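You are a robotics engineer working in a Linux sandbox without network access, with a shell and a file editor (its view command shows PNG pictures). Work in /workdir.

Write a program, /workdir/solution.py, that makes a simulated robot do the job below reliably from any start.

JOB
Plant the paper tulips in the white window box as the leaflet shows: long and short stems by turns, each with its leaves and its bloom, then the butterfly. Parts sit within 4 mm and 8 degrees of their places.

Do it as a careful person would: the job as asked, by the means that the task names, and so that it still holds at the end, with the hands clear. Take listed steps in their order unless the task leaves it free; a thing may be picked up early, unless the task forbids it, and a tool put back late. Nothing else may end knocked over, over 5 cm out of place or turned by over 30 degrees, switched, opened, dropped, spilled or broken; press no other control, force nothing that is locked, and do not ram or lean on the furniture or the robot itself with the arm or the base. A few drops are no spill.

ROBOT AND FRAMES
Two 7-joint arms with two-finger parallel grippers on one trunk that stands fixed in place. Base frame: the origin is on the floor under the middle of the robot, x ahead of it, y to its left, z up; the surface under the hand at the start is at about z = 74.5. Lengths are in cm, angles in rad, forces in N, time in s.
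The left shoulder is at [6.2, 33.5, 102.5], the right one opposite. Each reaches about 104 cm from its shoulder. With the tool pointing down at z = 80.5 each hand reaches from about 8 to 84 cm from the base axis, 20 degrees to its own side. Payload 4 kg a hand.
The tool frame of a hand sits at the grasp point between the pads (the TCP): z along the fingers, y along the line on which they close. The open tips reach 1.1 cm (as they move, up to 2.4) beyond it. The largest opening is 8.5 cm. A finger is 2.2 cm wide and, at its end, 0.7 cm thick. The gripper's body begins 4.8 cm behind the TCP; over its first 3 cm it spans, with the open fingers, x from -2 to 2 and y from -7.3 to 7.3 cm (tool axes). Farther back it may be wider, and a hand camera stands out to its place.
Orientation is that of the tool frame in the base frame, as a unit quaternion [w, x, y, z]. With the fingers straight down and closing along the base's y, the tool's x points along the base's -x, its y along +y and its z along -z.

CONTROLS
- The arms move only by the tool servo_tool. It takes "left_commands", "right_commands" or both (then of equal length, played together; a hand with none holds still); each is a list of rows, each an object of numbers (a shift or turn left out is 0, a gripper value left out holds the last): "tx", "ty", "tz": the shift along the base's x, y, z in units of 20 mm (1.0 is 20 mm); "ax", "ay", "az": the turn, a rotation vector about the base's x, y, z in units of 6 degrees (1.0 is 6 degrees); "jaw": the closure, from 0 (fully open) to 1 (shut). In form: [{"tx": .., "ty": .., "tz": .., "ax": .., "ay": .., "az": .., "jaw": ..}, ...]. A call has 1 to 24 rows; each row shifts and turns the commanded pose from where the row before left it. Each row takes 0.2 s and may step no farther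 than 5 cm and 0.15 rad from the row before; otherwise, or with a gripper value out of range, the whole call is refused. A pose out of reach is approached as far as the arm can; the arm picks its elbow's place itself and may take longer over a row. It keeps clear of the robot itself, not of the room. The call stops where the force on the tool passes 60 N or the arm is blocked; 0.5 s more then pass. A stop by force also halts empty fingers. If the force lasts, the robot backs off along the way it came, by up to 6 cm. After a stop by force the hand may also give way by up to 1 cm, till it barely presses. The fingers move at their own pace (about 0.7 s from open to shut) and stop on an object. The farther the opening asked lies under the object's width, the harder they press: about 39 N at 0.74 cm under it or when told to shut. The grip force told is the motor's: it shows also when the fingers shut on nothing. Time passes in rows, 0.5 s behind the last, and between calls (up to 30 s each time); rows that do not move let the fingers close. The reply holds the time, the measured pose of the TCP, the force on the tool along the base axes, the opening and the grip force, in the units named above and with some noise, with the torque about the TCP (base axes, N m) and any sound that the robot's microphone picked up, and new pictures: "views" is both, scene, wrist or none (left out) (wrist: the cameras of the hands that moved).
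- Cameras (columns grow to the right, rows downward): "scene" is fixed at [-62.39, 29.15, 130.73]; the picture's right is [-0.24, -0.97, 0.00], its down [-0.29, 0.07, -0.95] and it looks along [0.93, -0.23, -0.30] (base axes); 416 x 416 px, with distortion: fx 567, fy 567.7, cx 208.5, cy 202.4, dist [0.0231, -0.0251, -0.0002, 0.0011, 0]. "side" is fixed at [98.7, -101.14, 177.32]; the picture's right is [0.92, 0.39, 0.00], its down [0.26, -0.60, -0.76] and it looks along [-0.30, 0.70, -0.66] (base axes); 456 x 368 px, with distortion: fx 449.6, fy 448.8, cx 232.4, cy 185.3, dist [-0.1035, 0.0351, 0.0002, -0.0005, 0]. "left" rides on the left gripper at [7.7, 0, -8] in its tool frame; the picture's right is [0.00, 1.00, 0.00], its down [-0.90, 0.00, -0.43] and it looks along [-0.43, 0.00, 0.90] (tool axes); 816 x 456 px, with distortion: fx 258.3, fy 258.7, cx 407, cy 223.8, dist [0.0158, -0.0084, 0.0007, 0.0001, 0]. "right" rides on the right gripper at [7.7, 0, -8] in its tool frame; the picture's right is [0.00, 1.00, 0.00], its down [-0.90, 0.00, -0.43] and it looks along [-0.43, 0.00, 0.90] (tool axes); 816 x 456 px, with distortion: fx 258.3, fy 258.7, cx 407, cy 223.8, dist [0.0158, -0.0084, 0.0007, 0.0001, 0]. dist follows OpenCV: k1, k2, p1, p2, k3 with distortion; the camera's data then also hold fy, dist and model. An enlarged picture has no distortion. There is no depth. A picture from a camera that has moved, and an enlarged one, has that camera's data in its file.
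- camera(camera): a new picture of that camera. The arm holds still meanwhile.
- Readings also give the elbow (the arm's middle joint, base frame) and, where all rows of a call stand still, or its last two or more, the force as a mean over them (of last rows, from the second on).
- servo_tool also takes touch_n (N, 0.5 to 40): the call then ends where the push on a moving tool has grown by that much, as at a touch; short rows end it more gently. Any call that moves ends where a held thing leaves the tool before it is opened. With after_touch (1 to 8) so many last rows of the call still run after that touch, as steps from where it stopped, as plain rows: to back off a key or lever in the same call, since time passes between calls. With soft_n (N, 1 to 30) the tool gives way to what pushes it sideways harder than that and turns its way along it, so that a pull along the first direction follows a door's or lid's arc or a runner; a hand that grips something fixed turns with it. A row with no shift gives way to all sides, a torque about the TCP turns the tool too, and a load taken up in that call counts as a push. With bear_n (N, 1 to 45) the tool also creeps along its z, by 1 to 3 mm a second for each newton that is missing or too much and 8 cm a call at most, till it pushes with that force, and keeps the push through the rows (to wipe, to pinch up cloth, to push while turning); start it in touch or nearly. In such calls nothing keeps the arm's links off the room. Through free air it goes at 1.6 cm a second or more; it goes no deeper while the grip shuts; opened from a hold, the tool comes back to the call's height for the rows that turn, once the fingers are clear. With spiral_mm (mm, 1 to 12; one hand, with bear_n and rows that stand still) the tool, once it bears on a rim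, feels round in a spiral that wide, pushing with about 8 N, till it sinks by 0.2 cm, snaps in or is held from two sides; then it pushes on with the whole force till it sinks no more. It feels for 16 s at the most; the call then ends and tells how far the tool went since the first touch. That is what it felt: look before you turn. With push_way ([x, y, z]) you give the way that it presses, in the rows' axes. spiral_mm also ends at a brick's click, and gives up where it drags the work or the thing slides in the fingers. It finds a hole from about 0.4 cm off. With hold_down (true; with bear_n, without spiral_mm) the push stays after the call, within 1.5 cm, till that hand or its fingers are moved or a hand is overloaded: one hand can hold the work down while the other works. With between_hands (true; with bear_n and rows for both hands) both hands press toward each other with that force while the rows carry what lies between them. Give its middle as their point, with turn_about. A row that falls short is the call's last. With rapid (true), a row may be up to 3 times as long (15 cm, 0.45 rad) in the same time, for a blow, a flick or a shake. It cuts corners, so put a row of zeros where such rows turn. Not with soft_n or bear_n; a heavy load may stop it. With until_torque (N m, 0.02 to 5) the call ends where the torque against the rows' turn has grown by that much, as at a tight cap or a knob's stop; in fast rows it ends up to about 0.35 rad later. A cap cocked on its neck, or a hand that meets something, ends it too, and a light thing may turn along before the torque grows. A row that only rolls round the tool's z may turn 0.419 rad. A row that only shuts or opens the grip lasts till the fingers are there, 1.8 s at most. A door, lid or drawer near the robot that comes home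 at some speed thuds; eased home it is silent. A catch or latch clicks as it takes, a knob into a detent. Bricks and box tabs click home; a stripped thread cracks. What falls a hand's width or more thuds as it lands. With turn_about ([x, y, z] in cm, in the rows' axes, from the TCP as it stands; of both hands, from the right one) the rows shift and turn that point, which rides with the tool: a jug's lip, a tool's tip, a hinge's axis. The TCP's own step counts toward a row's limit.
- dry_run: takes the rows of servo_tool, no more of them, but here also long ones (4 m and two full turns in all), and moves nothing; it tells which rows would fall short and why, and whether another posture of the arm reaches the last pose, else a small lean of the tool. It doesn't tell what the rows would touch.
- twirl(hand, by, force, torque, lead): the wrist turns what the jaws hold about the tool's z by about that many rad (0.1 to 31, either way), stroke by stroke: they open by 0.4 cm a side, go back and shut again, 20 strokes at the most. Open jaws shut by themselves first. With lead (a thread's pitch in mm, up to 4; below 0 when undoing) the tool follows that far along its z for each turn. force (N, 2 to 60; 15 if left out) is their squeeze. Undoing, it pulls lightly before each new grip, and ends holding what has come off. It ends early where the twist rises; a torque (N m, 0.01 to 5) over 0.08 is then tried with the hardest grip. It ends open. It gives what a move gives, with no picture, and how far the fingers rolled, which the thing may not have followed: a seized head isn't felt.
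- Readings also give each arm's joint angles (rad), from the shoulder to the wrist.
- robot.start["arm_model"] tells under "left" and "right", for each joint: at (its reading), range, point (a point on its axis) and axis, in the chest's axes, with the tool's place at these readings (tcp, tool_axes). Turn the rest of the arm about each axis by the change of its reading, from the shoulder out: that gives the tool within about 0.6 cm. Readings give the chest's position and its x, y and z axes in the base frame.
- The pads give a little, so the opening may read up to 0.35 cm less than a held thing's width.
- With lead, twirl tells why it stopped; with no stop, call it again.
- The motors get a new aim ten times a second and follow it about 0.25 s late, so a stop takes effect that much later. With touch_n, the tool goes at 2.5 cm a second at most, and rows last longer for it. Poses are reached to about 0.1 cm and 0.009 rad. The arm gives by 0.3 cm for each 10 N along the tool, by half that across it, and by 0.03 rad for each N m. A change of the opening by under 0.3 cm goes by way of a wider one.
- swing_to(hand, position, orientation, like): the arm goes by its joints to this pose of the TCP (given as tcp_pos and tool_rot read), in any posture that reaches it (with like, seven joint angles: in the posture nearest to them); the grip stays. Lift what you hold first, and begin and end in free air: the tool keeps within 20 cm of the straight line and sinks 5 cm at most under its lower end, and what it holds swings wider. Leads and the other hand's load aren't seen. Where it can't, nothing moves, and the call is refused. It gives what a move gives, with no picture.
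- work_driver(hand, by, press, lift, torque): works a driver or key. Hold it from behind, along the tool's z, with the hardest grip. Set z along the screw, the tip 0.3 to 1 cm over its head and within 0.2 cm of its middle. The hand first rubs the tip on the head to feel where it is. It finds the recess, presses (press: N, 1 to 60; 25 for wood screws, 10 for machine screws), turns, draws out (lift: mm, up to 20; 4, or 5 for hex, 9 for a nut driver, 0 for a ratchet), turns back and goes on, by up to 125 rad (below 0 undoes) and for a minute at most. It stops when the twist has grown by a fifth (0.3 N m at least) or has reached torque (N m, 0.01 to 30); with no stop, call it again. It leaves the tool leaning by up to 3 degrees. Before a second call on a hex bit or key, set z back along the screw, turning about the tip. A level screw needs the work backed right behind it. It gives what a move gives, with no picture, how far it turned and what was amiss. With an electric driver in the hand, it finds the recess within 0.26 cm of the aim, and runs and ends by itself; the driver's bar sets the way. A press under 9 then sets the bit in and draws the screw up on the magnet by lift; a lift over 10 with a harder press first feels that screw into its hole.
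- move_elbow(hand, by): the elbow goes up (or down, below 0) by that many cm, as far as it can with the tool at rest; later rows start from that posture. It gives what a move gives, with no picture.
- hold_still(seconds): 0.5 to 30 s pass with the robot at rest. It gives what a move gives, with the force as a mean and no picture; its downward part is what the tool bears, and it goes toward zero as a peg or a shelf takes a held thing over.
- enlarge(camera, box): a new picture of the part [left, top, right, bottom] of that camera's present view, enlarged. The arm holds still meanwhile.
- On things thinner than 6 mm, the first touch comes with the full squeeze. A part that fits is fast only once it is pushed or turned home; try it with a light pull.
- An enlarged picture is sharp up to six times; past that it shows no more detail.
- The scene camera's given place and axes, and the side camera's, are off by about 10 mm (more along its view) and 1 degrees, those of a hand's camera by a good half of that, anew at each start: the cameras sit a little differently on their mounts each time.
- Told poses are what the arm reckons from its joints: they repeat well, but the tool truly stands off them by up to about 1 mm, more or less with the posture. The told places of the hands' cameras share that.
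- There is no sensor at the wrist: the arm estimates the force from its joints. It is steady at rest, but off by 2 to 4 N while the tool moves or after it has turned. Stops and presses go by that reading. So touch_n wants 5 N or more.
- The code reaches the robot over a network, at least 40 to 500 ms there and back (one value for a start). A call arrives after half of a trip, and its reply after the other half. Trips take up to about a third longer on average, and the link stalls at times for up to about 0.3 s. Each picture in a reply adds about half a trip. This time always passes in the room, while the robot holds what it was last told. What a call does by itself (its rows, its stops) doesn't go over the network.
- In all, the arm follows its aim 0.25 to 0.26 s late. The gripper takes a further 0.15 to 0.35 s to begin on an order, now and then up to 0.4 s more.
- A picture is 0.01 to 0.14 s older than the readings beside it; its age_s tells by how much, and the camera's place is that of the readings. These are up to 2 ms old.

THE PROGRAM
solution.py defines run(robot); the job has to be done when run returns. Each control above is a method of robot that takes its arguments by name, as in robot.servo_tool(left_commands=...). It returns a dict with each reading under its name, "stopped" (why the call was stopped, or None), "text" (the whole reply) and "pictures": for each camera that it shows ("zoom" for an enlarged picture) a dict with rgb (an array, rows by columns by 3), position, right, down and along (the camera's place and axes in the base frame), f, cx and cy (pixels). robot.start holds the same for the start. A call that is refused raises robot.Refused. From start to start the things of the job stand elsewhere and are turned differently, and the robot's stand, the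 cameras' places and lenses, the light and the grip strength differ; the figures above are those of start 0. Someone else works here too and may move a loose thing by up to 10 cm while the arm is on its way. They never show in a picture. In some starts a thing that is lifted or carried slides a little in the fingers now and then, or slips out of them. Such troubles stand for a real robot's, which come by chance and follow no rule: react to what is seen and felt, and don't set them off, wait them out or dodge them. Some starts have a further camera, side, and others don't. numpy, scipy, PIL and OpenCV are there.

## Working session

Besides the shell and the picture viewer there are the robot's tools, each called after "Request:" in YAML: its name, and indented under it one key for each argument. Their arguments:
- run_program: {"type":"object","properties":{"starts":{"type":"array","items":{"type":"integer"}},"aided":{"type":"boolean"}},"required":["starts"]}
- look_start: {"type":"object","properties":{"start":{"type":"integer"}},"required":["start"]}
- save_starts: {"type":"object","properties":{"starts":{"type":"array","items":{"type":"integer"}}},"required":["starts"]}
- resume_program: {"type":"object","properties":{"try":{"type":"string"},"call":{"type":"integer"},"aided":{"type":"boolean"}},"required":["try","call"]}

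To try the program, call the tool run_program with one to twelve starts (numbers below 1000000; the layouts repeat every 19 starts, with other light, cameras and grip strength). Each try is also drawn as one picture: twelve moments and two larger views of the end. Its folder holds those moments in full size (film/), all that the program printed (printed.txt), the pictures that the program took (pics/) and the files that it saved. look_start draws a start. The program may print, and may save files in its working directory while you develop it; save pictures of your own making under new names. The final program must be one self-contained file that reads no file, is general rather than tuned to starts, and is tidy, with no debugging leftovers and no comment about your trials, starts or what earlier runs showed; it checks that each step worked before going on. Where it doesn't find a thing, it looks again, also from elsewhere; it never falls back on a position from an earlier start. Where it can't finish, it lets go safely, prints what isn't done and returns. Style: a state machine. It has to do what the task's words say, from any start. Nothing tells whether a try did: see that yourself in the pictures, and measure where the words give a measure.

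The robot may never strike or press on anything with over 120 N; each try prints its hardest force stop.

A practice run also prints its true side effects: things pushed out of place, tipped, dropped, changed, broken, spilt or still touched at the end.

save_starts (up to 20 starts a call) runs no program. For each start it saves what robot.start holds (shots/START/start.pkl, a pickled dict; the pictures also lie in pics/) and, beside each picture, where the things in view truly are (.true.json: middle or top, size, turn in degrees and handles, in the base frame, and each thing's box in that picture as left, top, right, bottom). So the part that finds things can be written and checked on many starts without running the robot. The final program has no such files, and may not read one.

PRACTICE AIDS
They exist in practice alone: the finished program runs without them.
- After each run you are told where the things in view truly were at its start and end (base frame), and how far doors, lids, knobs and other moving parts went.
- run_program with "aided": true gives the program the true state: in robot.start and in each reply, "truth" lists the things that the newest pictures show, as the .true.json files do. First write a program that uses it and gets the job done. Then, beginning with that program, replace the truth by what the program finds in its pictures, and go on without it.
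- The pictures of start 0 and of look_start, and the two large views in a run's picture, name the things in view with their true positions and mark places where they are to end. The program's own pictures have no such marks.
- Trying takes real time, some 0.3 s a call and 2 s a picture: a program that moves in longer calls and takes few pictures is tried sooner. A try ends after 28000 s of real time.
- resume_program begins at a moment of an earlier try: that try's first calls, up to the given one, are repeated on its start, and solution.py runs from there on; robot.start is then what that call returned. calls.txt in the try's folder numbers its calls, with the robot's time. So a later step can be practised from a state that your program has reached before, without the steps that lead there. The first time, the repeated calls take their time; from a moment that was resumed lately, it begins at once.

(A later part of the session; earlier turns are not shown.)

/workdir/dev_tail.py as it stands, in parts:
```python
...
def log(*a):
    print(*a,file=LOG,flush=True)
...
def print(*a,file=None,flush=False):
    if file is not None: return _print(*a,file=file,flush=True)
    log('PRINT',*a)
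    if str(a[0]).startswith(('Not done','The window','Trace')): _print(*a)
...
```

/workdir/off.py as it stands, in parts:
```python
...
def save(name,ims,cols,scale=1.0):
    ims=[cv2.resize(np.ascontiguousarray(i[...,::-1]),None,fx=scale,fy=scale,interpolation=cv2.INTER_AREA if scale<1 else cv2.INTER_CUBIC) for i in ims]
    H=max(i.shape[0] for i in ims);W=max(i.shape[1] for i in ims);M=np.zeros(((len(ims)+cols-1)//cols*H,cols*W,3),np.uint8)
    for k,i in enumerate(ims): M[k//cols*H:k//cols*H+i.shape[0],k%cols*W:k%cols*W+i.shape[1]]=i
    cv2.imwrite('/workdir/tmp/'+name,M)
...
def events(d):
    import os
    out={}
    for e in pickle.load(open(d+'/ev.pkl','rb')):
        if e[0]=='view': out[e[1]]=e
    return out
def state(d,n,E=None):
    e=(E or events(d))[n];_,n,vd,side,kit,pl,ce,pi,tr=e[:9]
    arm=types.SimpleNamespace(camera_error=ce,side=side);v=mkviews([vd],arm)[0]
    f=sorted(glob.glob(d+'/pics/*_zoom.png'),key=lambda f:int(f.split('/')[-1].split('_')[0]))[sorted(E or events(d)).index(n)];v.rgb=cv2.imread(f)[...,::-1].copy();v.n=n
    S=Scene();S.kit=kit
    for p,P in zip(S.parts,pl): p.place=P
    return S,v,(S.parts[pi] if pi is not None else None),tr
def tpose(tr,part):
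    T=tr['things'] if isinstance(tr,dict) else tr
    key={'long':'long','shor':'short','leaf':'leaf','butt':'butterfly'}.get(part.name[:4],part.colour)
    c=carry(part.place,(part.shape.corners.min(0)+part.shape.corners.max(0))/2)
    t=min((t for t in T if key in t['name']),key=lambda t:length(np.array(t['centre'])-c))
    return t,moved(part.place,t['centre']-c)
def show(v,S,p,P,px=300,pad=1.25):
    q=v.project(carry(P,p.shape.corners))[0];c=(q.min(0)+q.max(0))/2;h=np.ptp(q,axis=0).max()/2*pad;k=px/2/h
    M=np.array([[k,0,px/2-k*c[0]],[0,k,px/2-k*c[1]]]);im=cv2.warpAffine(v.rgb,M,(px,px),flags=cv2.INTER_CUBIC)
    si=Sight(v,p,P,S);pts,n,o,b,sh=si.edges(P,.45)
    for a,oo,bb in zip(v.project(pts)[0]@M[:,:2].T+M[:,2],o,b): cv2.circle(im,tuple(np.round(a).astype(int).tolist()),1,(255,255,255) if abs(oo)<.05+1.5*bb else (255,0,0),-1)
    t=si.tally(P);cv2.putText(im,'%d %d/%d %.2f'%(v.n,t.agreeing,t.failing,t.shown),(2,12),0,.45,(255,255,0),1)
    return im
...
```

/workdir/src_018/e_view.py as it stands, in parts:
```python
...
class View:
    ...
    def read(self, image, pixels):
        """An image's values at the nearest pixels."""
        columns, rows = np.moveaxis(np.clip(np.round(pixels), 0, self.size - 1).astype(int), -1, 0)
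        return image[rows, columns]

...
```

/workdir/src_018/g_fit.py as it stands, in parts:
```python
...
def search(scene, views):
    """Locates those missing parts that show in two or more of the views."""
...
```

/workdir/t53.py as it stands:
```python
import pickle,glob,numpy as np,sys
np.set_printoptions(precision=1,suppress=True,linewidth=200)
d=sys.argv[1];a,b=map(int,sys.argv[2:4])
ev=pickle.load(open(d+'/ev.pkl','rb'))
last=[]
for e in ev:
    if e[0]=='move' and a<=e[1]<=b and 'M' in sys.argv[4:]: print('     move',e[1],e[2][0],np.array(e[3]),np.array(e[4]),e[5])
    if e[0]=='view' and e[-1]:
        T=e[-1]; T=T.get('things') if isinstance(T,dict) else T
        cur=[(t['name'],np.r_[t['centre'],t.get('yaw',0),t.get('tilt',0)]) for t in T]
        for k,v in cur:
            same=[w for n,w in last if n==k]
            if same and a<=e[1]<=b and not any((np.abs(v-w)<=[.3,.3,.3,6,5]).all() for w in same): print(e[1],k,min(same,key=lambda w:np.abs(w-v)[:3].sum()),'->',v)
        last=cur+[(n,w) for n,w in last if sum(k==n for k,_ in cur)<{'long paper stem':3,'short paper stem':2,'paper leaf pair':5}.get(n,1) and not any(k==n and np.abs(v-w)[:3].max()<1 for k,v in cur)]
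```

```bash
cd /workdir; cat > part.sh <<'EOF'
#!/bin/bash
awk -v a=$2 -v b=$3 '{if ($1 ~ /^[0-9]+$/) n=$1; else if ($2 ~ /^[0-9]+$/ && $1!="noway") n=$2} n>=a && n<=b' runs/$1/log.txt | sed 's/the force on the tool changed by as much/touch/' | cut -c1-${W:-190}
EOF
chmod +x part.sh; ./part.sh 019_start20 478 515; echo; ./part.sh 019_start22 408 575; echo; ./part.sh 019_start28 437 507
```

```text
   stop 479 touch [67.84  1.82 94.03] [-0.2  0.2  1.1]
479 954s release 1 [array([0.11, 0.13])] err [ 0.01 -0.16  0.13] tilt 0.0/0 yaw 135/134.0 
482 954s choose orange bloom [ 14.5 -18.4   2.4] cost 1.0 right w 3.55 tilt 44 az 116 up 1.00 
484 965s verify grasp err [-0.03 -0.1   0.03] tilt 0.1/0 yaw 71/161.0 
485 971s grasp width 3.53 
   held 492 66/0 1.00 foot [-0.01 -0.05 -0.04] rot [0.2 0.  0.2] err [-0.04 -0.07  0.05] tilt 0.4/1 yaw 72/162.0
492 981s bring aim goal tilt 45 az 0 
   held 495 None
   held 496 None
493 982s aim SETBACK the orange bloom does not show in the fingers
PRINT aim: the orange bloom does not show in the fingers
497 987s bring aim goal tilt 45 az 0 
   held 500 None
   held 501 None
498 988s aim SETBACK the orange bloom does not show in the fingers
PRINT aim: the orange bloom does not show in the fingers
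502 999s bring aim stage [ 14.5 -18.4   0. ] up 1.00 tilt 44 az 115 
   held 505 None
   held 506 None
503 1000s aim SETBACK the orange bloom does not show in the fingers
PRINT aim: the orange bloom does not show in the fingers
507 1008s bring put_down stage [ 14.5 -18.4   0. ] up 1.00 tilt 44 az 115 
   stop 510 touch [ 57.38 -15.55  77.84] [-1.2  1.9  0.1]
510 1015s release 0 [] err [-0.25 -1.93 -0.71] tilt 0.1/48 yaw 71/156.0 
513 1015s choose -> inspect [('orange bloom', array([ 14.5, -18.5,   1.6]))] 
513 1039s inspect missing [] cpu 3

408 936s choose -> inspect [('butterfly', array([-15.1,  -6.2,   6.9]))] 
408 968s inspect missing [] cpu 7
418 968s choose butterfly [-14.5  -6.4   6.9] cost 1.1 right w 0.8 tilt 50 az 58 up 1.00 
425 1001s verify grasp err [ 0.04  0.12 -0.07] tilt 0.6/0 yaw -15/165.0 
426 1008s grasp width 0.81 
   held 432 50/29 0.49 foot [-0.06  0.06  0.05] rot [-0.2 -0.3 -0. ] err [ 0.14  0.06 -0.1 ] tilt 0.8/0 yaw -15/175.0
   refused 434 swing_to it found no way there; nothing moved
   refused 435 swing_to it found no way there; nothing moved
   refused 436 swing_to it found no way there; nothing moved
   refused 437 swing_to it found no way there; nothing moved
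   refused 440 swing_to it found no way there; nothing moved
   refused 442 swing_to it found no way there; nothing moved
   noway 0 442
   refused 443 swing_to it found no way there; nothing moved
   refused 444 swing_to it found no way there; nothing moved
   refused 445 swing_to it found no way there; nothing moved
   refused 446 swing_to it found no way there; nothing moved
   refused 447 swing_to it found no way there; nothing moved
   refused 448 swing_to it found no way there; nothing moved
   refused 449 swing_to it found no way there; nothing moved
   refused 450 swing_to it found no way there; nothing moved
   refused 451 swing_to it found no way there; nothing moved
   refused 452 swing_to it found no way there; nothing moved
   refused 453 swing_to it found no way there; nothing moved
   refused 454 swing_to it found no way there; nothing moved
   refused 455 swing_to it found no way there; nothing moved
   refused 456 swing_to it found no way there; nothing moved
   refused 457 swing_to it found no way there; nothing moved
   refused 458 swing_to it found no way there; nothing moved
   refused 459 swing_to it found no way there; nothing moved
   refused 460 swing_to it found no way there; nothing moved
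   refused 461 swing_to it found no way there; nothing moved
   refused 462 swing_to it found no way there; nothing moved
   refused 463 swing_to it found no way there; nothing moved
   refused 464 swing_to it found no way there; nothing moved
   refused 465 swing_to it found no way there; nothing moved
   refused 466 swing_to it found no way there; nothing moved
   refused 467 swing_to it found no way there; nothing moved
   refused 468 swing_to it found no way there; nothing moved
   refused 469 swing_to it found no way there; nothing moved
   refused 470 swing_to it found no way there; nothing moved
   refused 471 swing_to it found no way there; nothing moved
   refused 472 swing_to it found no way there; nothing moved
   refused 473 swing_to it found no way there; nothing moved
   refused 474 swing_to it found no way there; nothing moved
   refused 475 swing_to it found no way there; nothing moved
   refused 476 swing_to it found no way there; nothing moved
   refused 477 swing_to it found no way there; nothing moved
   refused 478 swing_to it found no way there; nothing moved
   refused 479 swing_to it found no way there; nothing moved
   refused 480 swing_to it found no way there; nothing moved
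   refused 482 swing_to it found no way there; nothing moved
   refused 483 swing_to it found no way there; nothing moved
   refused 484 swing_to it found no way there; nothing moved
   refused 485 swing_to it found no way there; nothing moved
   noway 1 485
   refused 486 swing_to it found no way there; nothing moved
   refused 487 swing_to it found no way there; nothing moved
   refused 488 swing_to it found no way there; nothing moved
   refused 489 swing_to it found no way there; nothing moved
432 1110s bring aim stage [27.7  0.   1. ] up 1.00 tilt 50 az 164 cpu 49
   held 494 58/21 0.50 foot [-0.03 -0.01  0.  ] rot [-0.  -0.1  0. ] err [-0.05 -0.03 -0.03] tilt 0.1/0 yaw 90/-79.0
492 1111s aim mouth [-0.03 -0.06  3.5 ] 
   stop 502 touch [ 63.92 -30.44  82.84] [-0.3  0.   0.3]
500 1128s push_home release left [-0.04 -0.16 -0.05] f [-0.3  0.   0.3] 
502 1133s release 1 [array([ 0.09, 12.08])] err [0.13 0.14 0.05] tilt 0.0/2 yaw 102/-80.0 
505 1133s choose -> inspect [('butterfly', array([27.8, -0.4,  8. ]))] 
505 1149s inspect missing [] 
512 1149s choose butterfly [27.8 -0.4  8. ] cost 0.6 right w 0.8 tilt 50 az 177 TWIST up 1.00 
517 1170s verify grasp err [0.13 0.15 0.04] tilt 0.0/2 yaw 100/-80.0 
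518 1178s grasp width 0.81 
522 1187s release 1 [array([ 0.09, 12.05])] err [0.13 0.14 0.05] tilt 0.0/2 yaw 102/-80.0 
525 1187s choose -> inspect [('butterfly', array([27.8, -0.4,  8. ]))] 
525 1202s inspect missing [] 
532 1202s choose butterfly [27.8 -0.4  8. ] cost 0.8 right w 0.8 tilt 50 az 147 TWIST up 1.00 
535 1215s verify grasp err [0.13 0.15 0.01] tilt 0.0/2 yaw 101/-80.0 
536 1222s grasp width 0.81 
540 1229s release 0 [array([0.04, 0.1 ])] err [ 0.12  0.03 -0.05] tilt 0.0/1 yaw 90/-97.0 
543 1229s choose -> inspect [('butterfly', array([27.7, -0.4,  7.9]))] 
543 1262s inspect missing [] cpu 3
555 1262s choose -> inspect [('butterfly', array([27.7, -0.4,  8.1]))] 
555 1283s inspect missing [] cpu 3
565 1283s choose butterfly [27.7 -0.4  8.1] cost 0.7 right w 0.8 tilt 50 az 128 TWIST up 1.00 
566 1291s verify grasp err [0.12 0.09 0.06] tilt 0.0/1 yaw 83/-97.0 
567 1298s grasp width 0.81 
571 1305s release 1 [array([0.03, 3.38])] err [0.12 0.06 0.02] tilt 0.0/0 yaw 87/-94.0 
574 1305s choose -> inspect [('long stem', array([22. , -0. ,  9.1])), ('long stem', array([11. , -0. ,  9.1])), ('long stem', array([ 0. , -0. ,  9.1])), ('short stem', array([16.5, -0. ,  
574 1351s inspect missing [] cpu 12

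   stop 437 touch [39.02 -8.97 80.84] [ 0.3  0.2 -1. ]
437 894s release 1 [] err [ 0.05 -0.06 -0.01] tilt 8.4/9 yaw -16/165.0 
440 894s choose butterfly [-14.6 -15.5   6.9] cost 6.8 right w 0.8 tilt 55 az -20 up 0.99 cpu 37
   refused 445 swing_to it found no way there; nothing moved
   refused 446 swing_to it found no way there; nothing moved
   refused 448 swing_to it found no way there; nothing moved
   refused 450 swing_to it found no way there; nothing moved
   refused 454 swing_to it found no way there; nothing moved
   refused 456 swing_to it found no way there; nothing moved
   refused 457 swing_to it found no way there; nothing moved
   refused 458 swing_to it found no way there; nothing moved
   refused 461 swing_to it found no way there; nothing moved
440 958s approach  cpu 4
462 958s verify grasp err [ 0.05 -0.05 -0.01] tilt 8.6/9 yaw -16/165.0 
463 962s grasp width 0.79 
   held 469 71/26 0.53 foot [ 0.02  0.02 -0.05] rot [1.9 1.  2. ] err [ 0.03 -0.09 -0.05] tilt 7.7/8 yaw -19/162.0
469 974s bring aim stage [27.7  0.   1. ] up 1.00 tilt 50 az 105 
   held 473 66/22 0.48 foot [0.02 0.11 0.01] rot [0.  0.1 0.1] err [-0.01  0.03 -0.04] tilt 0.2/1 yaw 105/-78.0
471 975s aim mouth [-0.02  0.05  3.5 ] 
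   stop 475 touch [ 79.62 -25.91  86.29] [ 0.3 -0.3  0.8]
473 982s insert try_again left [-0.07  0.04  4.29] f [-0.8  0.6 -1.5] 
PRINT the butterfly did not go home
   held 479 68/21 0.49 foot [ 0.02  0.01 -0.02] rot [0.  0.2 0.1] err [ 0.    0.09 -0.09] tilt 0.4/1 yaw 105/-78.0
477 984s aim mouth [-0.03  0.04  3.5 ] 
   stop 484 touch [ 79.69 -25.8   82.8 ] [ 1.5 -0.5  0.2]
482 995s push_home release left [ 0.05  0.16 -0.08] f [ 1.5 -0.5  0.2] 
484 999s release 1 [array([ 0.21, 32.38])] err [-0.02 -0.03 -0.03] tilt 0.0/0 yaw 103/-78.0 
487 999s choose -> inspect [('butterfly', array([27.5, -0.3,  7.9]))] 
487 1026s inspect missing [] 
498 1026s choose butterfly [27.5 -0.3  8.1] cost 1.0 right w 0.8 tilt 70 az 87 TWIST up 1.00 
499 1030s verify grasp err [-0.02 -0.03  0.09] tilt 0.0/0 yaw 103/-78.0 
500 1036s grasp width 0.79 
504 1044s release 1 [array([0.03, 0.19])] err [ 0.01 -0.06  0.04] tilt 0.0/0 yaw 135/-45.0 
507 1044s choose -> inspect [('long stem', array([11. , -0. ,  9.1])), ('long stem', array([22. , -0. ,  9.1])), ('long stem', array([ 0., -0.,  9.])), ('short stem', array([ 5.5, -0. ,  7.5
507 1072s inspect missing [] cpu 7
```

```bash
cd /workdir; for s in 27 22 34; do echo == $s; grep "release [01] \[array" runs/019_start$s/log.txt | awk -F'yaw' '{print $1 "yaw" $2}' | sed -n 6,10p | cut -c1-140; done; OMP_NUM_THREADS=1 python t53.py runs/019_start27 300 515 | grep leaf | cut -c1-200
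```

```text
== 27
150 370s release 1 [array([0.01, 0.12])] err [-0.01  0.05  0.  ] tilt 0.0/0 yaw -45/134.0 
174 418s release 1 [array([0.06, 0.15])] err [-0.02  0.16 -0.05] tilt 0.0/0 yaw 135/-45.0 
216 531s release 1 [array([0.04, 0.11])] err [-0.13  0.07  0.06] tilt 0.0/0 yaw 135/-44.0 
261 664s release 1 [array([0.07, 0.36])] err [-0.04  0.08  0.08] tilt 0.0/0 yaw -45/-47.0 
333 870s release 1 [array([0.19, 0.18])] err [-0.05 -0.01  0.21] tilt 0.0/0 yaw 135/-50.0 
== 22
159 361s release 1 [array([0.03, 0.06])] err [-0.02  0.13 -0.02] tilt 0.0/0 yaw 90/91.0 
189 433s release 1 [array([0.02, 0.11])] err [-0.02  0.13 -0.  ] tilt 0.0/0 yaw -90/88.0 
210 482s release 1 [array([0.01, 0.09])] err [0.08 0.03 0.  ] tilt 0.0/0 yaw 90/-90.0 
230 527s release 1 [array([0.  , 0.04])] err [0.08 0.03 0.01] tilt 0.0/0 yaw 90/87.0 
254 582s release 1 [array([0.09, 0.29])] err [-0.02  0.03 -0.08] tilt 0.0/0 yaw -90/90.0 
== 34
180 371s release 1 [array([0.03, 0.41])] err [ 0.18 -0.06 -0.01] tilt 0.0/0 yaw -45/135.0 
200 409s release 1 [array([0.02, 0.21])] err [ 0.17 -0.04 -0.  ] tilt 0.0/0 yaw 135/135.0 
229 464s release 1 [array([0.02, 0.1 ])] err [ 0.16 -0.03 -0.  ] tilt 0.0/0 yaw -45/-45.0 
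252 516s release 1 [array([0.02, 0.05])] err [ 0.05  0.08 -0.  ] tilt 0.0/0 yaw -45/-43.0 
278 571s release 1 [array([0.02, 0.3 ])] err [ 0.14 -0.11 -0.01] tilt 0.0/0 yaw 135/-45.0 
301 paper leaf pair [ 49.9 -16.9  76.6 -87.   85. ] -> [  50.1  -16.6   79.  -169.    87. ]
304 paper leaf pair [  50.1  -16.6   79.  -169.    87. ] -> [ 49.4 -15.7  80.5 -30.    8. ]
307 paper leaf pair [ 49.4 -15.7  80.5 -30.    8. ] -> [ 49.8 -15.7  80.8 -22.    1. ]
312 paper leaf pair [ 49.8 -15.7  80.8 -22.    1. ] -> [ 49.7 -15.8  78.9 -20.    0. ]
321 paper leaf pair [ 49.7 -15.8  78.9 -20.    1. ] -> [ 49.7 -15.8  80.9 -20.    1. ]
324 paper leaf pair [ 72.3 -23.8  83.4 -47.    0. ] -> [ 76.1 -27.7  97.1 -46.    1. ]
336 paper leaf pair [ 72.3 -23.8  83.4 -47.    0. ] -> [ 76.2 -27.6  83.4 -50.    0. ]
```

```bash
cd /workdir; cat > t62.py <<'EOF'
import re,glob,numpy as np
rows=[]
for d in sorted(glob.glob('runs/01[4-9]_*')):
    L=open(d+'/log.txt').read().split('\n');name=None
    for l in L:
        m=re.search(r'choose (\w+ \w+) \[',l)
        if m: name=m.group(1);w=re.search(r' w ([\d.]+)',l).group(1);held=None;left=None
        m=re.search(r'held \d+ .*err \[(.*?)\] tilt (\S+)/(\S+) yaw (\S+)/(\S+)',l)
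        if m: held=(np.array(m.group(1).split(),float),float(m.group(5)),float(m.group(3)))
        m=re.search(r'bring aim goal tilt (\d+) az (\S+)',l)
        if m: ta=(int(m.group(1)),int(m.group(2)))
        m=re.search(r'push_home release left \[(.*?)\] f \[(.*?)\]',l)
        if m: left=(np.array(m.group(1).split(),float),np.array(m.group(2).split(),float))
        m=re.search(r'release \d \[array.*yaw (\S+)/(\S+)',l)
        if m and name=='leaf pair' and held and left:
            f=lambda a:(a+90)%180-90
            rows.append((left[0][2]-held[0][2],left[0][2],left[1][2],f(float(m.group(2))-held[1]),f(float(m.group(2))-float(m.group(1))),held[2],float(w),*ta,d[5:]))
R=np.array([r[:9] for r in rows])
for lo,hi in ((-1,-.1),(-.1,-.03),(-.03,.03),(.03,.1),(.1,.2),(.2,9)):
    k=(R[:,0]>=lo)&(R[:,0]<hi);print(lo,hi,k.sum(),'turn at release rms %.1f max %.0f  final rms %.1f max %.0f'%(np.sqrt((R[k,3]**2).mean()),np.abs(R[k,3]).max(initial=0),np.sqrt((R[k,4]**2).mean()),np.abs(R[k,4]).max(initial=0)))
for r in rows:
    if abs(r[3])>=2.5 or abs(r[4])>=2.5: print(np.round(r[:9],2),r[9])
for lo,hi in ((-9,0),(0,1.5),(1.5,3),(3,20)):
    k=(R[:,2]>=lo)&(R[:,2]<hi);print('f',lo,hi,k.sum(),'turn at release rms %.1f'%(np.sqrt((R[k,3]**2).mean())))
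EOF
python t62.py; ls shots | tr '\n' ' '; cat src/e_view.py
```

```text
-1 -0.1 5 turn at release rms 0.6 max 1  final rms 0.4 max 1
-0.1 -0.03 37 turn at release rms 0.6 max 1  final rms 0.7 max 2
-0.03 0.03 93 turn at release rms 1.0 max 5  final rms 0.7 max 4
0.03 0.1 57 turn at release rms 1.6 max 6  final rms 1.5 max 5
0.1 0.2 17 turn at release rms 1.1 max 3  final rms 0.6 max 2
0.2 9 3 turn at release rms 1.2 max 2  final rms 0.0 max 0
[ 4.00e-02  1.10e-01  3.60e+00  4.00e+00  0.00e+00  6.00e+00  2.55e+00
  2.90e+01 -8.80e+01] 014_start14
[ 5.00e-02  1.10e-01  3.40e+00  6.00e+00  1.00e+00  8.00e+00  2.55e+00
  2.90e+01 -8.90e+01] 014_start14
[ 1.00e-01  7.00e-02  1.90e+00 -3.00e+00  0.00e+00  2.00e+00  2.55e+00
  4.20e+01  9.30e+01] 015_start8
[2.00e-02 1.00e-01 7.00e-01 3.00e+00 4.00e+00 0.00e+00 2.55e+00 2.90e+01
 9.00e+01] 017_start18
[ 5.00e-02  1.20e-01  1.40e+00 -5.00e+00 -4.00e+00  5.00e+00  2.55e+00
  3.00e+01 -9.10e+01] 017_start18
[ 6.00e-02  9.00e-02  3.20e+00  1.00e+00  4.00e+00  6.00e+00  2.55e+00
  3.00e+01 -9.00e+01] 017_start18
[-3.00e-02  5.00e-02  1.60e+00 -4.00e+00 -2.00e+00  3.00e+00  2.55e+00
  4.20e+01  9.10e+01] 017_start3
[ 4.00e-02  1.90e-01  3.80e+00  4.00e+00  5.00e+00  1.00e+00  2.55e+00
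  2.90e+01 -8.80e+01] 018_start14
[ 7.00e-02 -0.00e+00 -1.20e+00  0.00e+00 -3.00e+00  2.00e+00  2.55e+00
  4.10e+01  8.70e+01] 019_start22
[ 0.00e+00 -3.00e-02  1.90e+00 -5.00e+00  0.00e+00  2.00e+00  2.55e+00
  4.20e+01  9.20e+01] 019_start23
[ 3.00e-02  1.90e-01  4.00e+00 -4.00e+00 -5.00e+00  1.00e+00  2.55e+00
  3.00e+01  8.90e+01] 019_start27
[ 5.00e-02 -0.00e+00  3.40e+00 -4.00e+00 -1.00e+00  1.00e+00  2.55e+00
  4.20e+01  9.20e+01] 019_start32
f -9 0 45 turn at release rms 0.7
f 0 1.5 103 turn at release rms 0.8
f 1.5 3 45 turn at release rms 1.4
f 3 20 19 turn at release rms 2.4
0 1 10 11 12 13 14 15 16 17 18 2 3 4 5 6 7 8 9 # ---------------------------------------------------------------------------------------------
# Pictures

# The ranges of hue in degrees and of saturation: in plain light, and where the picture glares.
COLOURS = {
    "red": ((-8, 11, 0.5, 1), (-6, 11, 0.42, 1)),
    "orange": ((11, 33, 0.55, 1), (11, 42, 0.48, 1)),
    "yellow": ((35, 65, 0.58, 1), (42, 65, 0.38, 1)),
    "green": ((70, 150, 0.25, 1), (70, 150, 0.2, 1)),
    "blue": ((170, 228, 0.2, 1), (170, 228, 0.15, 1)),
    "purple": ((245, 295, 0.25, 1), (245, 293, 0.15, 1)),
    "pink": ((300, 352, 0.22, 1), (293, 350, 0.09, 1)),
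    "wood": ((25, 50, 0.22, 0.62), (25, 62, 0.15, 0.5)),
}


class View:
    """One picture of a hand camera."""

    def __init__(self, picture, arm):
        self.rgb, self.arm, self.opening = picture["rgb"], arm, arm.width
        self.focal, self.centre = picture["f"], np.array([picture["cx"], picture["cy"]])
        self.told = frame(picture["position"], picture["down"], picture["along"])
        self.size = np.array(self.rgb.shape[1::-1])

    @property
    def tool(self):
        return self.told @ inverse(CAMERA_MOUNT)

    @property
    def camera(self):
        return self.told @ self.arm.camera_error

    @property
    def eye(self):
        return self.camera[:3, 3]

    def project(self, points, camera=None):
        """The pixels and depths of points."""
        local = carry(inverse(self.camera if camera is None else camera), points)
        depth = np.maximum(local[..., 2], 0.5)
        return self.centre + self.focal * local[..., :2] / depth[..., None], depth

    def contains(self, pixels, border=0):
        return ((pixels >= border) & (pixels <= self.size - 1 - border)).all(-1)

    def on_level(self, pixels, height):
        """The points at this height that show at these pixels."""
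        rays = np.c_[(pixels - self.centre) / self.focal, np.ones(len(pixels))] @ self.camera[:3, :3].T
        return self.eye + rays * (height - self.eye[2]) / np.minimum(rays[:, 2:], -1e-3)

    @cached_property
    def colours(self):
        """An image with one bit for each of the colours."""
        smooth = cv2.GaussianBlur(self.rgb.astype(np.float32) / 255, (0, 0), 0.5)
        hue, saturation, value = cv2.split(cv2.cvtColor(smooth, cv2.COLOR_RGB2HSV))

        def within(first, last, palest, fullest):
            return ((hue - first) % 360 < last - first) & (saturation > palest) & (saturation <= fullest)

        masks = [np.where(value > 0.955, within(*glaring), within(*plain)) for plain, glaring in COLOURS.values()]
        tinted = (saturation * value > 0.035) & ((saturation > 0.3) | (value > 0.4))
        return np.packbits(masks, axis=0, bitorder="little")[0] * tinted

    def mask(self, colour):
        """Which pixels have this colour."""
        return self.colours & (1 << list(COLOURS).index(colour)) > 0

    def read(self, image, pixels):
        """An image's values at the nearest pixels."""
        columns, rows = np.moveaxis(np.clip(np.round(pixels), 0, self.size - 1).astype(int), -1, 0)
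        return image[rows, columns]

    def shows(self, points, screens):
        """Whether points lie in the picture, with neither the hand nor a screen before them."""
        to_tool = inverse(self.tool)
        by_hand = hand_shape(round(self.opening, 1)).hide(carry(to_tool, self.eye), carry(to_tool, points), 0.1)
        pixels, depth = self.project(points)
        return self.contains(pixels, 3) & (depth > 3) & ~by_hand & ~screens.hide(self.eye, points, 0.15)

    def hull(self, points):
        """The indices of the points that span their convex outline, in turn, and their pixels."""
        pixels = self.project(points)[0]
        order = cv2.convexHull(pixels.astype(np.float32), returnPoints=False).ravel()
        return order, pixels[order]

    def cover(self, parts):
        """The pixels that these parts cover or nearly touch."""
        image = np.zeros(self.rgb.shape[:2], np.uint8)
        for part in parts:
            if self.project(part.middle)[1] > part.shape.radius:
                for piece in part.shape.pieces:
                    cv2.fillConvexPoly(image, np.round(self.hull(carry(part.place, piece))[1]).astype(np.int32), 1)
        return cv2.dilate(image, np.ones((5, 5), np.uint8)) > 0

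    def edge_offsets(self, pixels, normals, colour, reach):
        """How far along each normal the colour's nearest outer edge lies, in pixels; inf without one."""
        steps = np.arange(-int(reach) - 2, int(reach) + 3)
        inside = self.read(self.mask(colour), pixels[:, None] + steps[:, None] * normals[:, None])
        leaving = inside[:, :-2] & ~inside[:, 1:-1] & ~inside[:, 2:]
        nearest = np.where(leaving, np.abs(steps[:-2] + 0.5), np.inf).argmin(1)
        offsets = steps[nearest] + 0.5
        span = np.linspace(-2.25, 2.25, 10) * np.clip(self.focal / 400, 1, 1.8)
        for _ in range(2):
            across = (pixels[:, None] + (offsets[:, None] + span)[..., None] * normals[:, None]).astype(np.float32)
            profile = cv2.remap(self.rgb, across[..., 0], across[..., 1], cv2.INTER_LINEAR).astype(float)
            profile -= profile[:, -1:]
            share = (profile * profile[:, :1]).sum(-1) / ((profile[:, :1] ** 2).sum(-1) + 1)
            offsets = offsets + np.clip(np.clip(share, 0, 1).sum(1) - 5, -2, 2) * (span[1] - span[0])
        return np.where(leaving.any(1) & (length(profile[:, 0]) > 12), offsets, np.inf)
```

```bash
cd /workdir; cat > t63.py <<'EOF'
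exec(open('off.py').read())
d=sys.argv[1];E=events(d);ims=[]
for n in map(int,sys.argv[2:]):
    if n not in E: print('no',n,[k for k in E if abs(k-n)<4]);continue
    S,v,p,tr=state(d,n,E)
    t,Pt=tpose(tr,p);print(n,t['centre'],t['yaw'],t['tilt'],'model err',(p.place-Pt)[:3,3])
    ims+=[show(v,S,p,p.place,330,1.9)]
save('a.png',ims,3)
EOF
OMP_NUM_THREADS=1 python t63.py runs/019_start20 492 495 496; cp tmp/a.png tmp/b.png; OMP_NUM_THREADS=1 python t63.py runs/019_start22 432 494; python -c "
import cv2,numpy as np
a,b=cv2.imread('tmp/a.png'),cv2.imread('tmp/b.png');cv2.imwrite('tmp/a.png',np.vstack([b,a]))"
```

```text
492 [57.9, -14.2, 80.0] 162.0 1 model err [ 0.01 -0.05  0.03]
495 [77.1, -7.5, 97.8] 44.0 33 model err [-0.95  0.88 -1.57]
496 [77.1, -7.5, 97.8] 44.0 33 model err [-0.95  0.88 -1.57]
432 [57.8, 13.2, 85.8] 175.0 0 model err [ 0.07  0.04 -0.11]
494 [63.8, -29.0, 89.4] -79.0 0 model err [-0.07 -0.04 -0.06]
```

View /workdir/tmp/a.png

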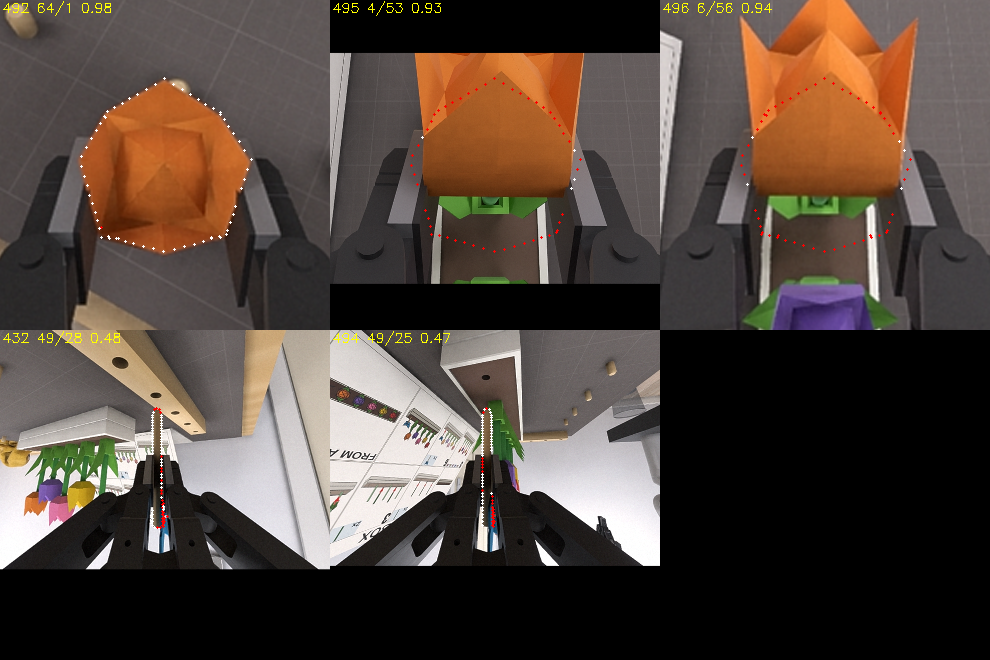

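```bash
cd /workdir; OMP_NUM_THREADS=1 python t53.py runs/019_start20 484 513 M | cut -c1-200; sed -n '493,494p' runs/019_start20/calls.txt | cut -c1-600; grep -c . runs/019_start20/calls.txt; cat > t64.py <<'EOF'
"""all big changes of the hold between lift and aim"""
import re,glob,numpy as np
for d in sorted(glob.glob('runs/01[3-9]_*')):
    for l in open(d+'/log.txt'):
        m=re.search(r'choose (\w+ ?\w+) \[',l)
        if m: name=m.group(1);w=re.search(r' w (.*)',l).group(1)[:26]
        m=re.search(r'held (\d+) .*foot \[(.*?)\] rot \[(.*?)\] err \[(.*?)\] tilt (\S+)',l)
        if m:
            f,r,e=(np.array(m.group(i).split(),float) for i in (2,3,4))
            if np.abs(f).max()>.45 or np.abs(r).max()>7: print(d[5:],m.group(1),name,w,'foot',f,'rot',r,'err',e,m.group(5))
        if re.search(r'held \d+ None',l): print(d[5:],l.strip(),name)
EOF
python t64.py | cut -c1-190
```

```text
     move 484 r [ 56.3 -19.   82.7] [-0.8  0.2 -0.2] 4.82
     move 486 r [ 56.5 -18.5  82. ] [-1.   0.2  0.7] 4.82
     move 487 r [ 57.6 -15.3  78.8] [-1.   0.6 -0.2] 4.82
     move 488 r [ 57.5 -15.4  78.8] [-0.7  1.3 -0.2] 3.53
     move 490 r [ 57.5 -15.4  80.8] [0.8 0.  0.2] 3.53
     move 491 r [ 57.5 -15.4  80.8] [0.7 0.  0.2] 3.53
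492 orange paper tulip [ 57.9 -14.2  77.9 162.    1. ] -> [ 57.9 -14.2  80.  162.    1. ]
     move 493 r [75.3 -5.7 97.2] [-0.1 -0.9  0.8] 3.28
     move 494 r [75.3 -5.7 97. ] [ 0.  -1.   0.4] 3.28
495 orange paper tulip [ 57.9 -14.2  80.  162.    1. ] -> [77.1 -7.5 97.8 44.  33. ]
     move 497 r [75.3 -5.7 97. ] [ 0.2 -0.7  0.7] 3.28
     move 498 r [75.3 -5.7 97. ] [ 0.1 -0.8  0.8] 3.28
     move 499 r [75.3 -5.7 97. ] [ 0.1 -0.8  0.6] 3.28
     move 502 r [75.3 -5.7 97. ] [ 0.3 -0.7  0.4] 3.28
     move 503 r [ 57.5 -15.4  80.5] [ 0.7 -2.5  0.2] 3.28
     move 504 r [ 57.5 -15.4  80.5] [ 0.6 -2.5  0. ] 3.28
505 orange paper tulip [77.1 -7.5 97.8 44.  33. ] -> [ 58.4 -13.   81.4 160.   33. ]
     move 507 r [ 57.5 -15.4  80.5] [ 0.5 -2.7 -0.2] 3.28
     move 508 r [ 57.4 -15.4  80.5] [ 0.7 -3.6  0.4] 3.28
     move 509 r [ 57.5 -15.4  80.5] [ 0.8 -3.6  0.3] 3.28
     move 510 r [ 57.4 -15.6  77.8] [-1.2  1.9  0.1] 3.28
     move 511 r [ 57.4 -15.5  77.8] [-1.2  2.4 -1. ] 4.75
     move 512 r [ 56.1 -19.1  81.7] [ 0.4  0.1 -0.6] 4.75
513 orange paper tulip [ 58.4 -13.   81.4 160.   33. ] -> [ 58.1 -12.5  77.8 156.   48. ]
493 981.1 s servo_tool
494 981.9 s servo_tool
684
013_start0 73 long stem 1.0 tilt 14 az 103  foot [0.01 0.04 0.67] rot [-0.1  2.1 -0. ] err [ 0.   -0.05 -0.62] 2.0/0
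013_start0 118 short stem 1.0 tilt 0 az -58  foot [-0.22 -0.04  0.68] rot [-0.1  2.2 -0. ] err [-0.28 -0.35 -0.67] 2.2/0
013_start10 138 leaf pair 2.55 tilt 29 az -85  foot [ 0.27  0.07 -0.6 ] rot [ 2.2  7.  -0.9] err [ 0.3  -0.25  0.32] 7.4/2
013_start10 142 leaf pair 2.55 tilt 29 az -85  foot [ 0.21  0.04 -0.42] rot [2.6 9.8 0.2] err [-0.04 -0.21  0.19] 10.0/2
013_start10 212 leaf pair 2.55 tilt 30 az -11  foot [ 0.43  0.13 -0.69] rot [1.4 8.3 0.6] err [ 0.26 -0.04  0.26] 8.0/1
013_start10 215 leaf pair 2.55 tilt 30 az -11  foot [ 0.62  0.15 -0.67] rot [ 1.2 10.4  0. ] err [-0.   -0.3   0.12] 10.7/1
013_start10 236 leaf pair 2.55 tilt 30 az -11  foot [-0.55 -0.17  0.48] rot [  1.1 -11.9   0.2] err [-0.18 -0.25 -0.23] 11.8/9
013_start10 250 leaf pair 2.55 tilt 30 az -11  foot [-0.91 -0.1  -0.16] rot [  0.8 -10.2  -1.5] err [ 0.02 -0.24 -0.13] 10.4/8Traceback (most recent call last):
  File "/workdir/t64.py", line 6, in <module>
    if m: name=m.group(1);w=re.search(r' w (.*)',l).group(1)[:26]
                            ^^^^^^^^^^^^^^^^^^^^^^^^^^^^^
AttributeError: 'NoneType' object has no attribute 'group'
```

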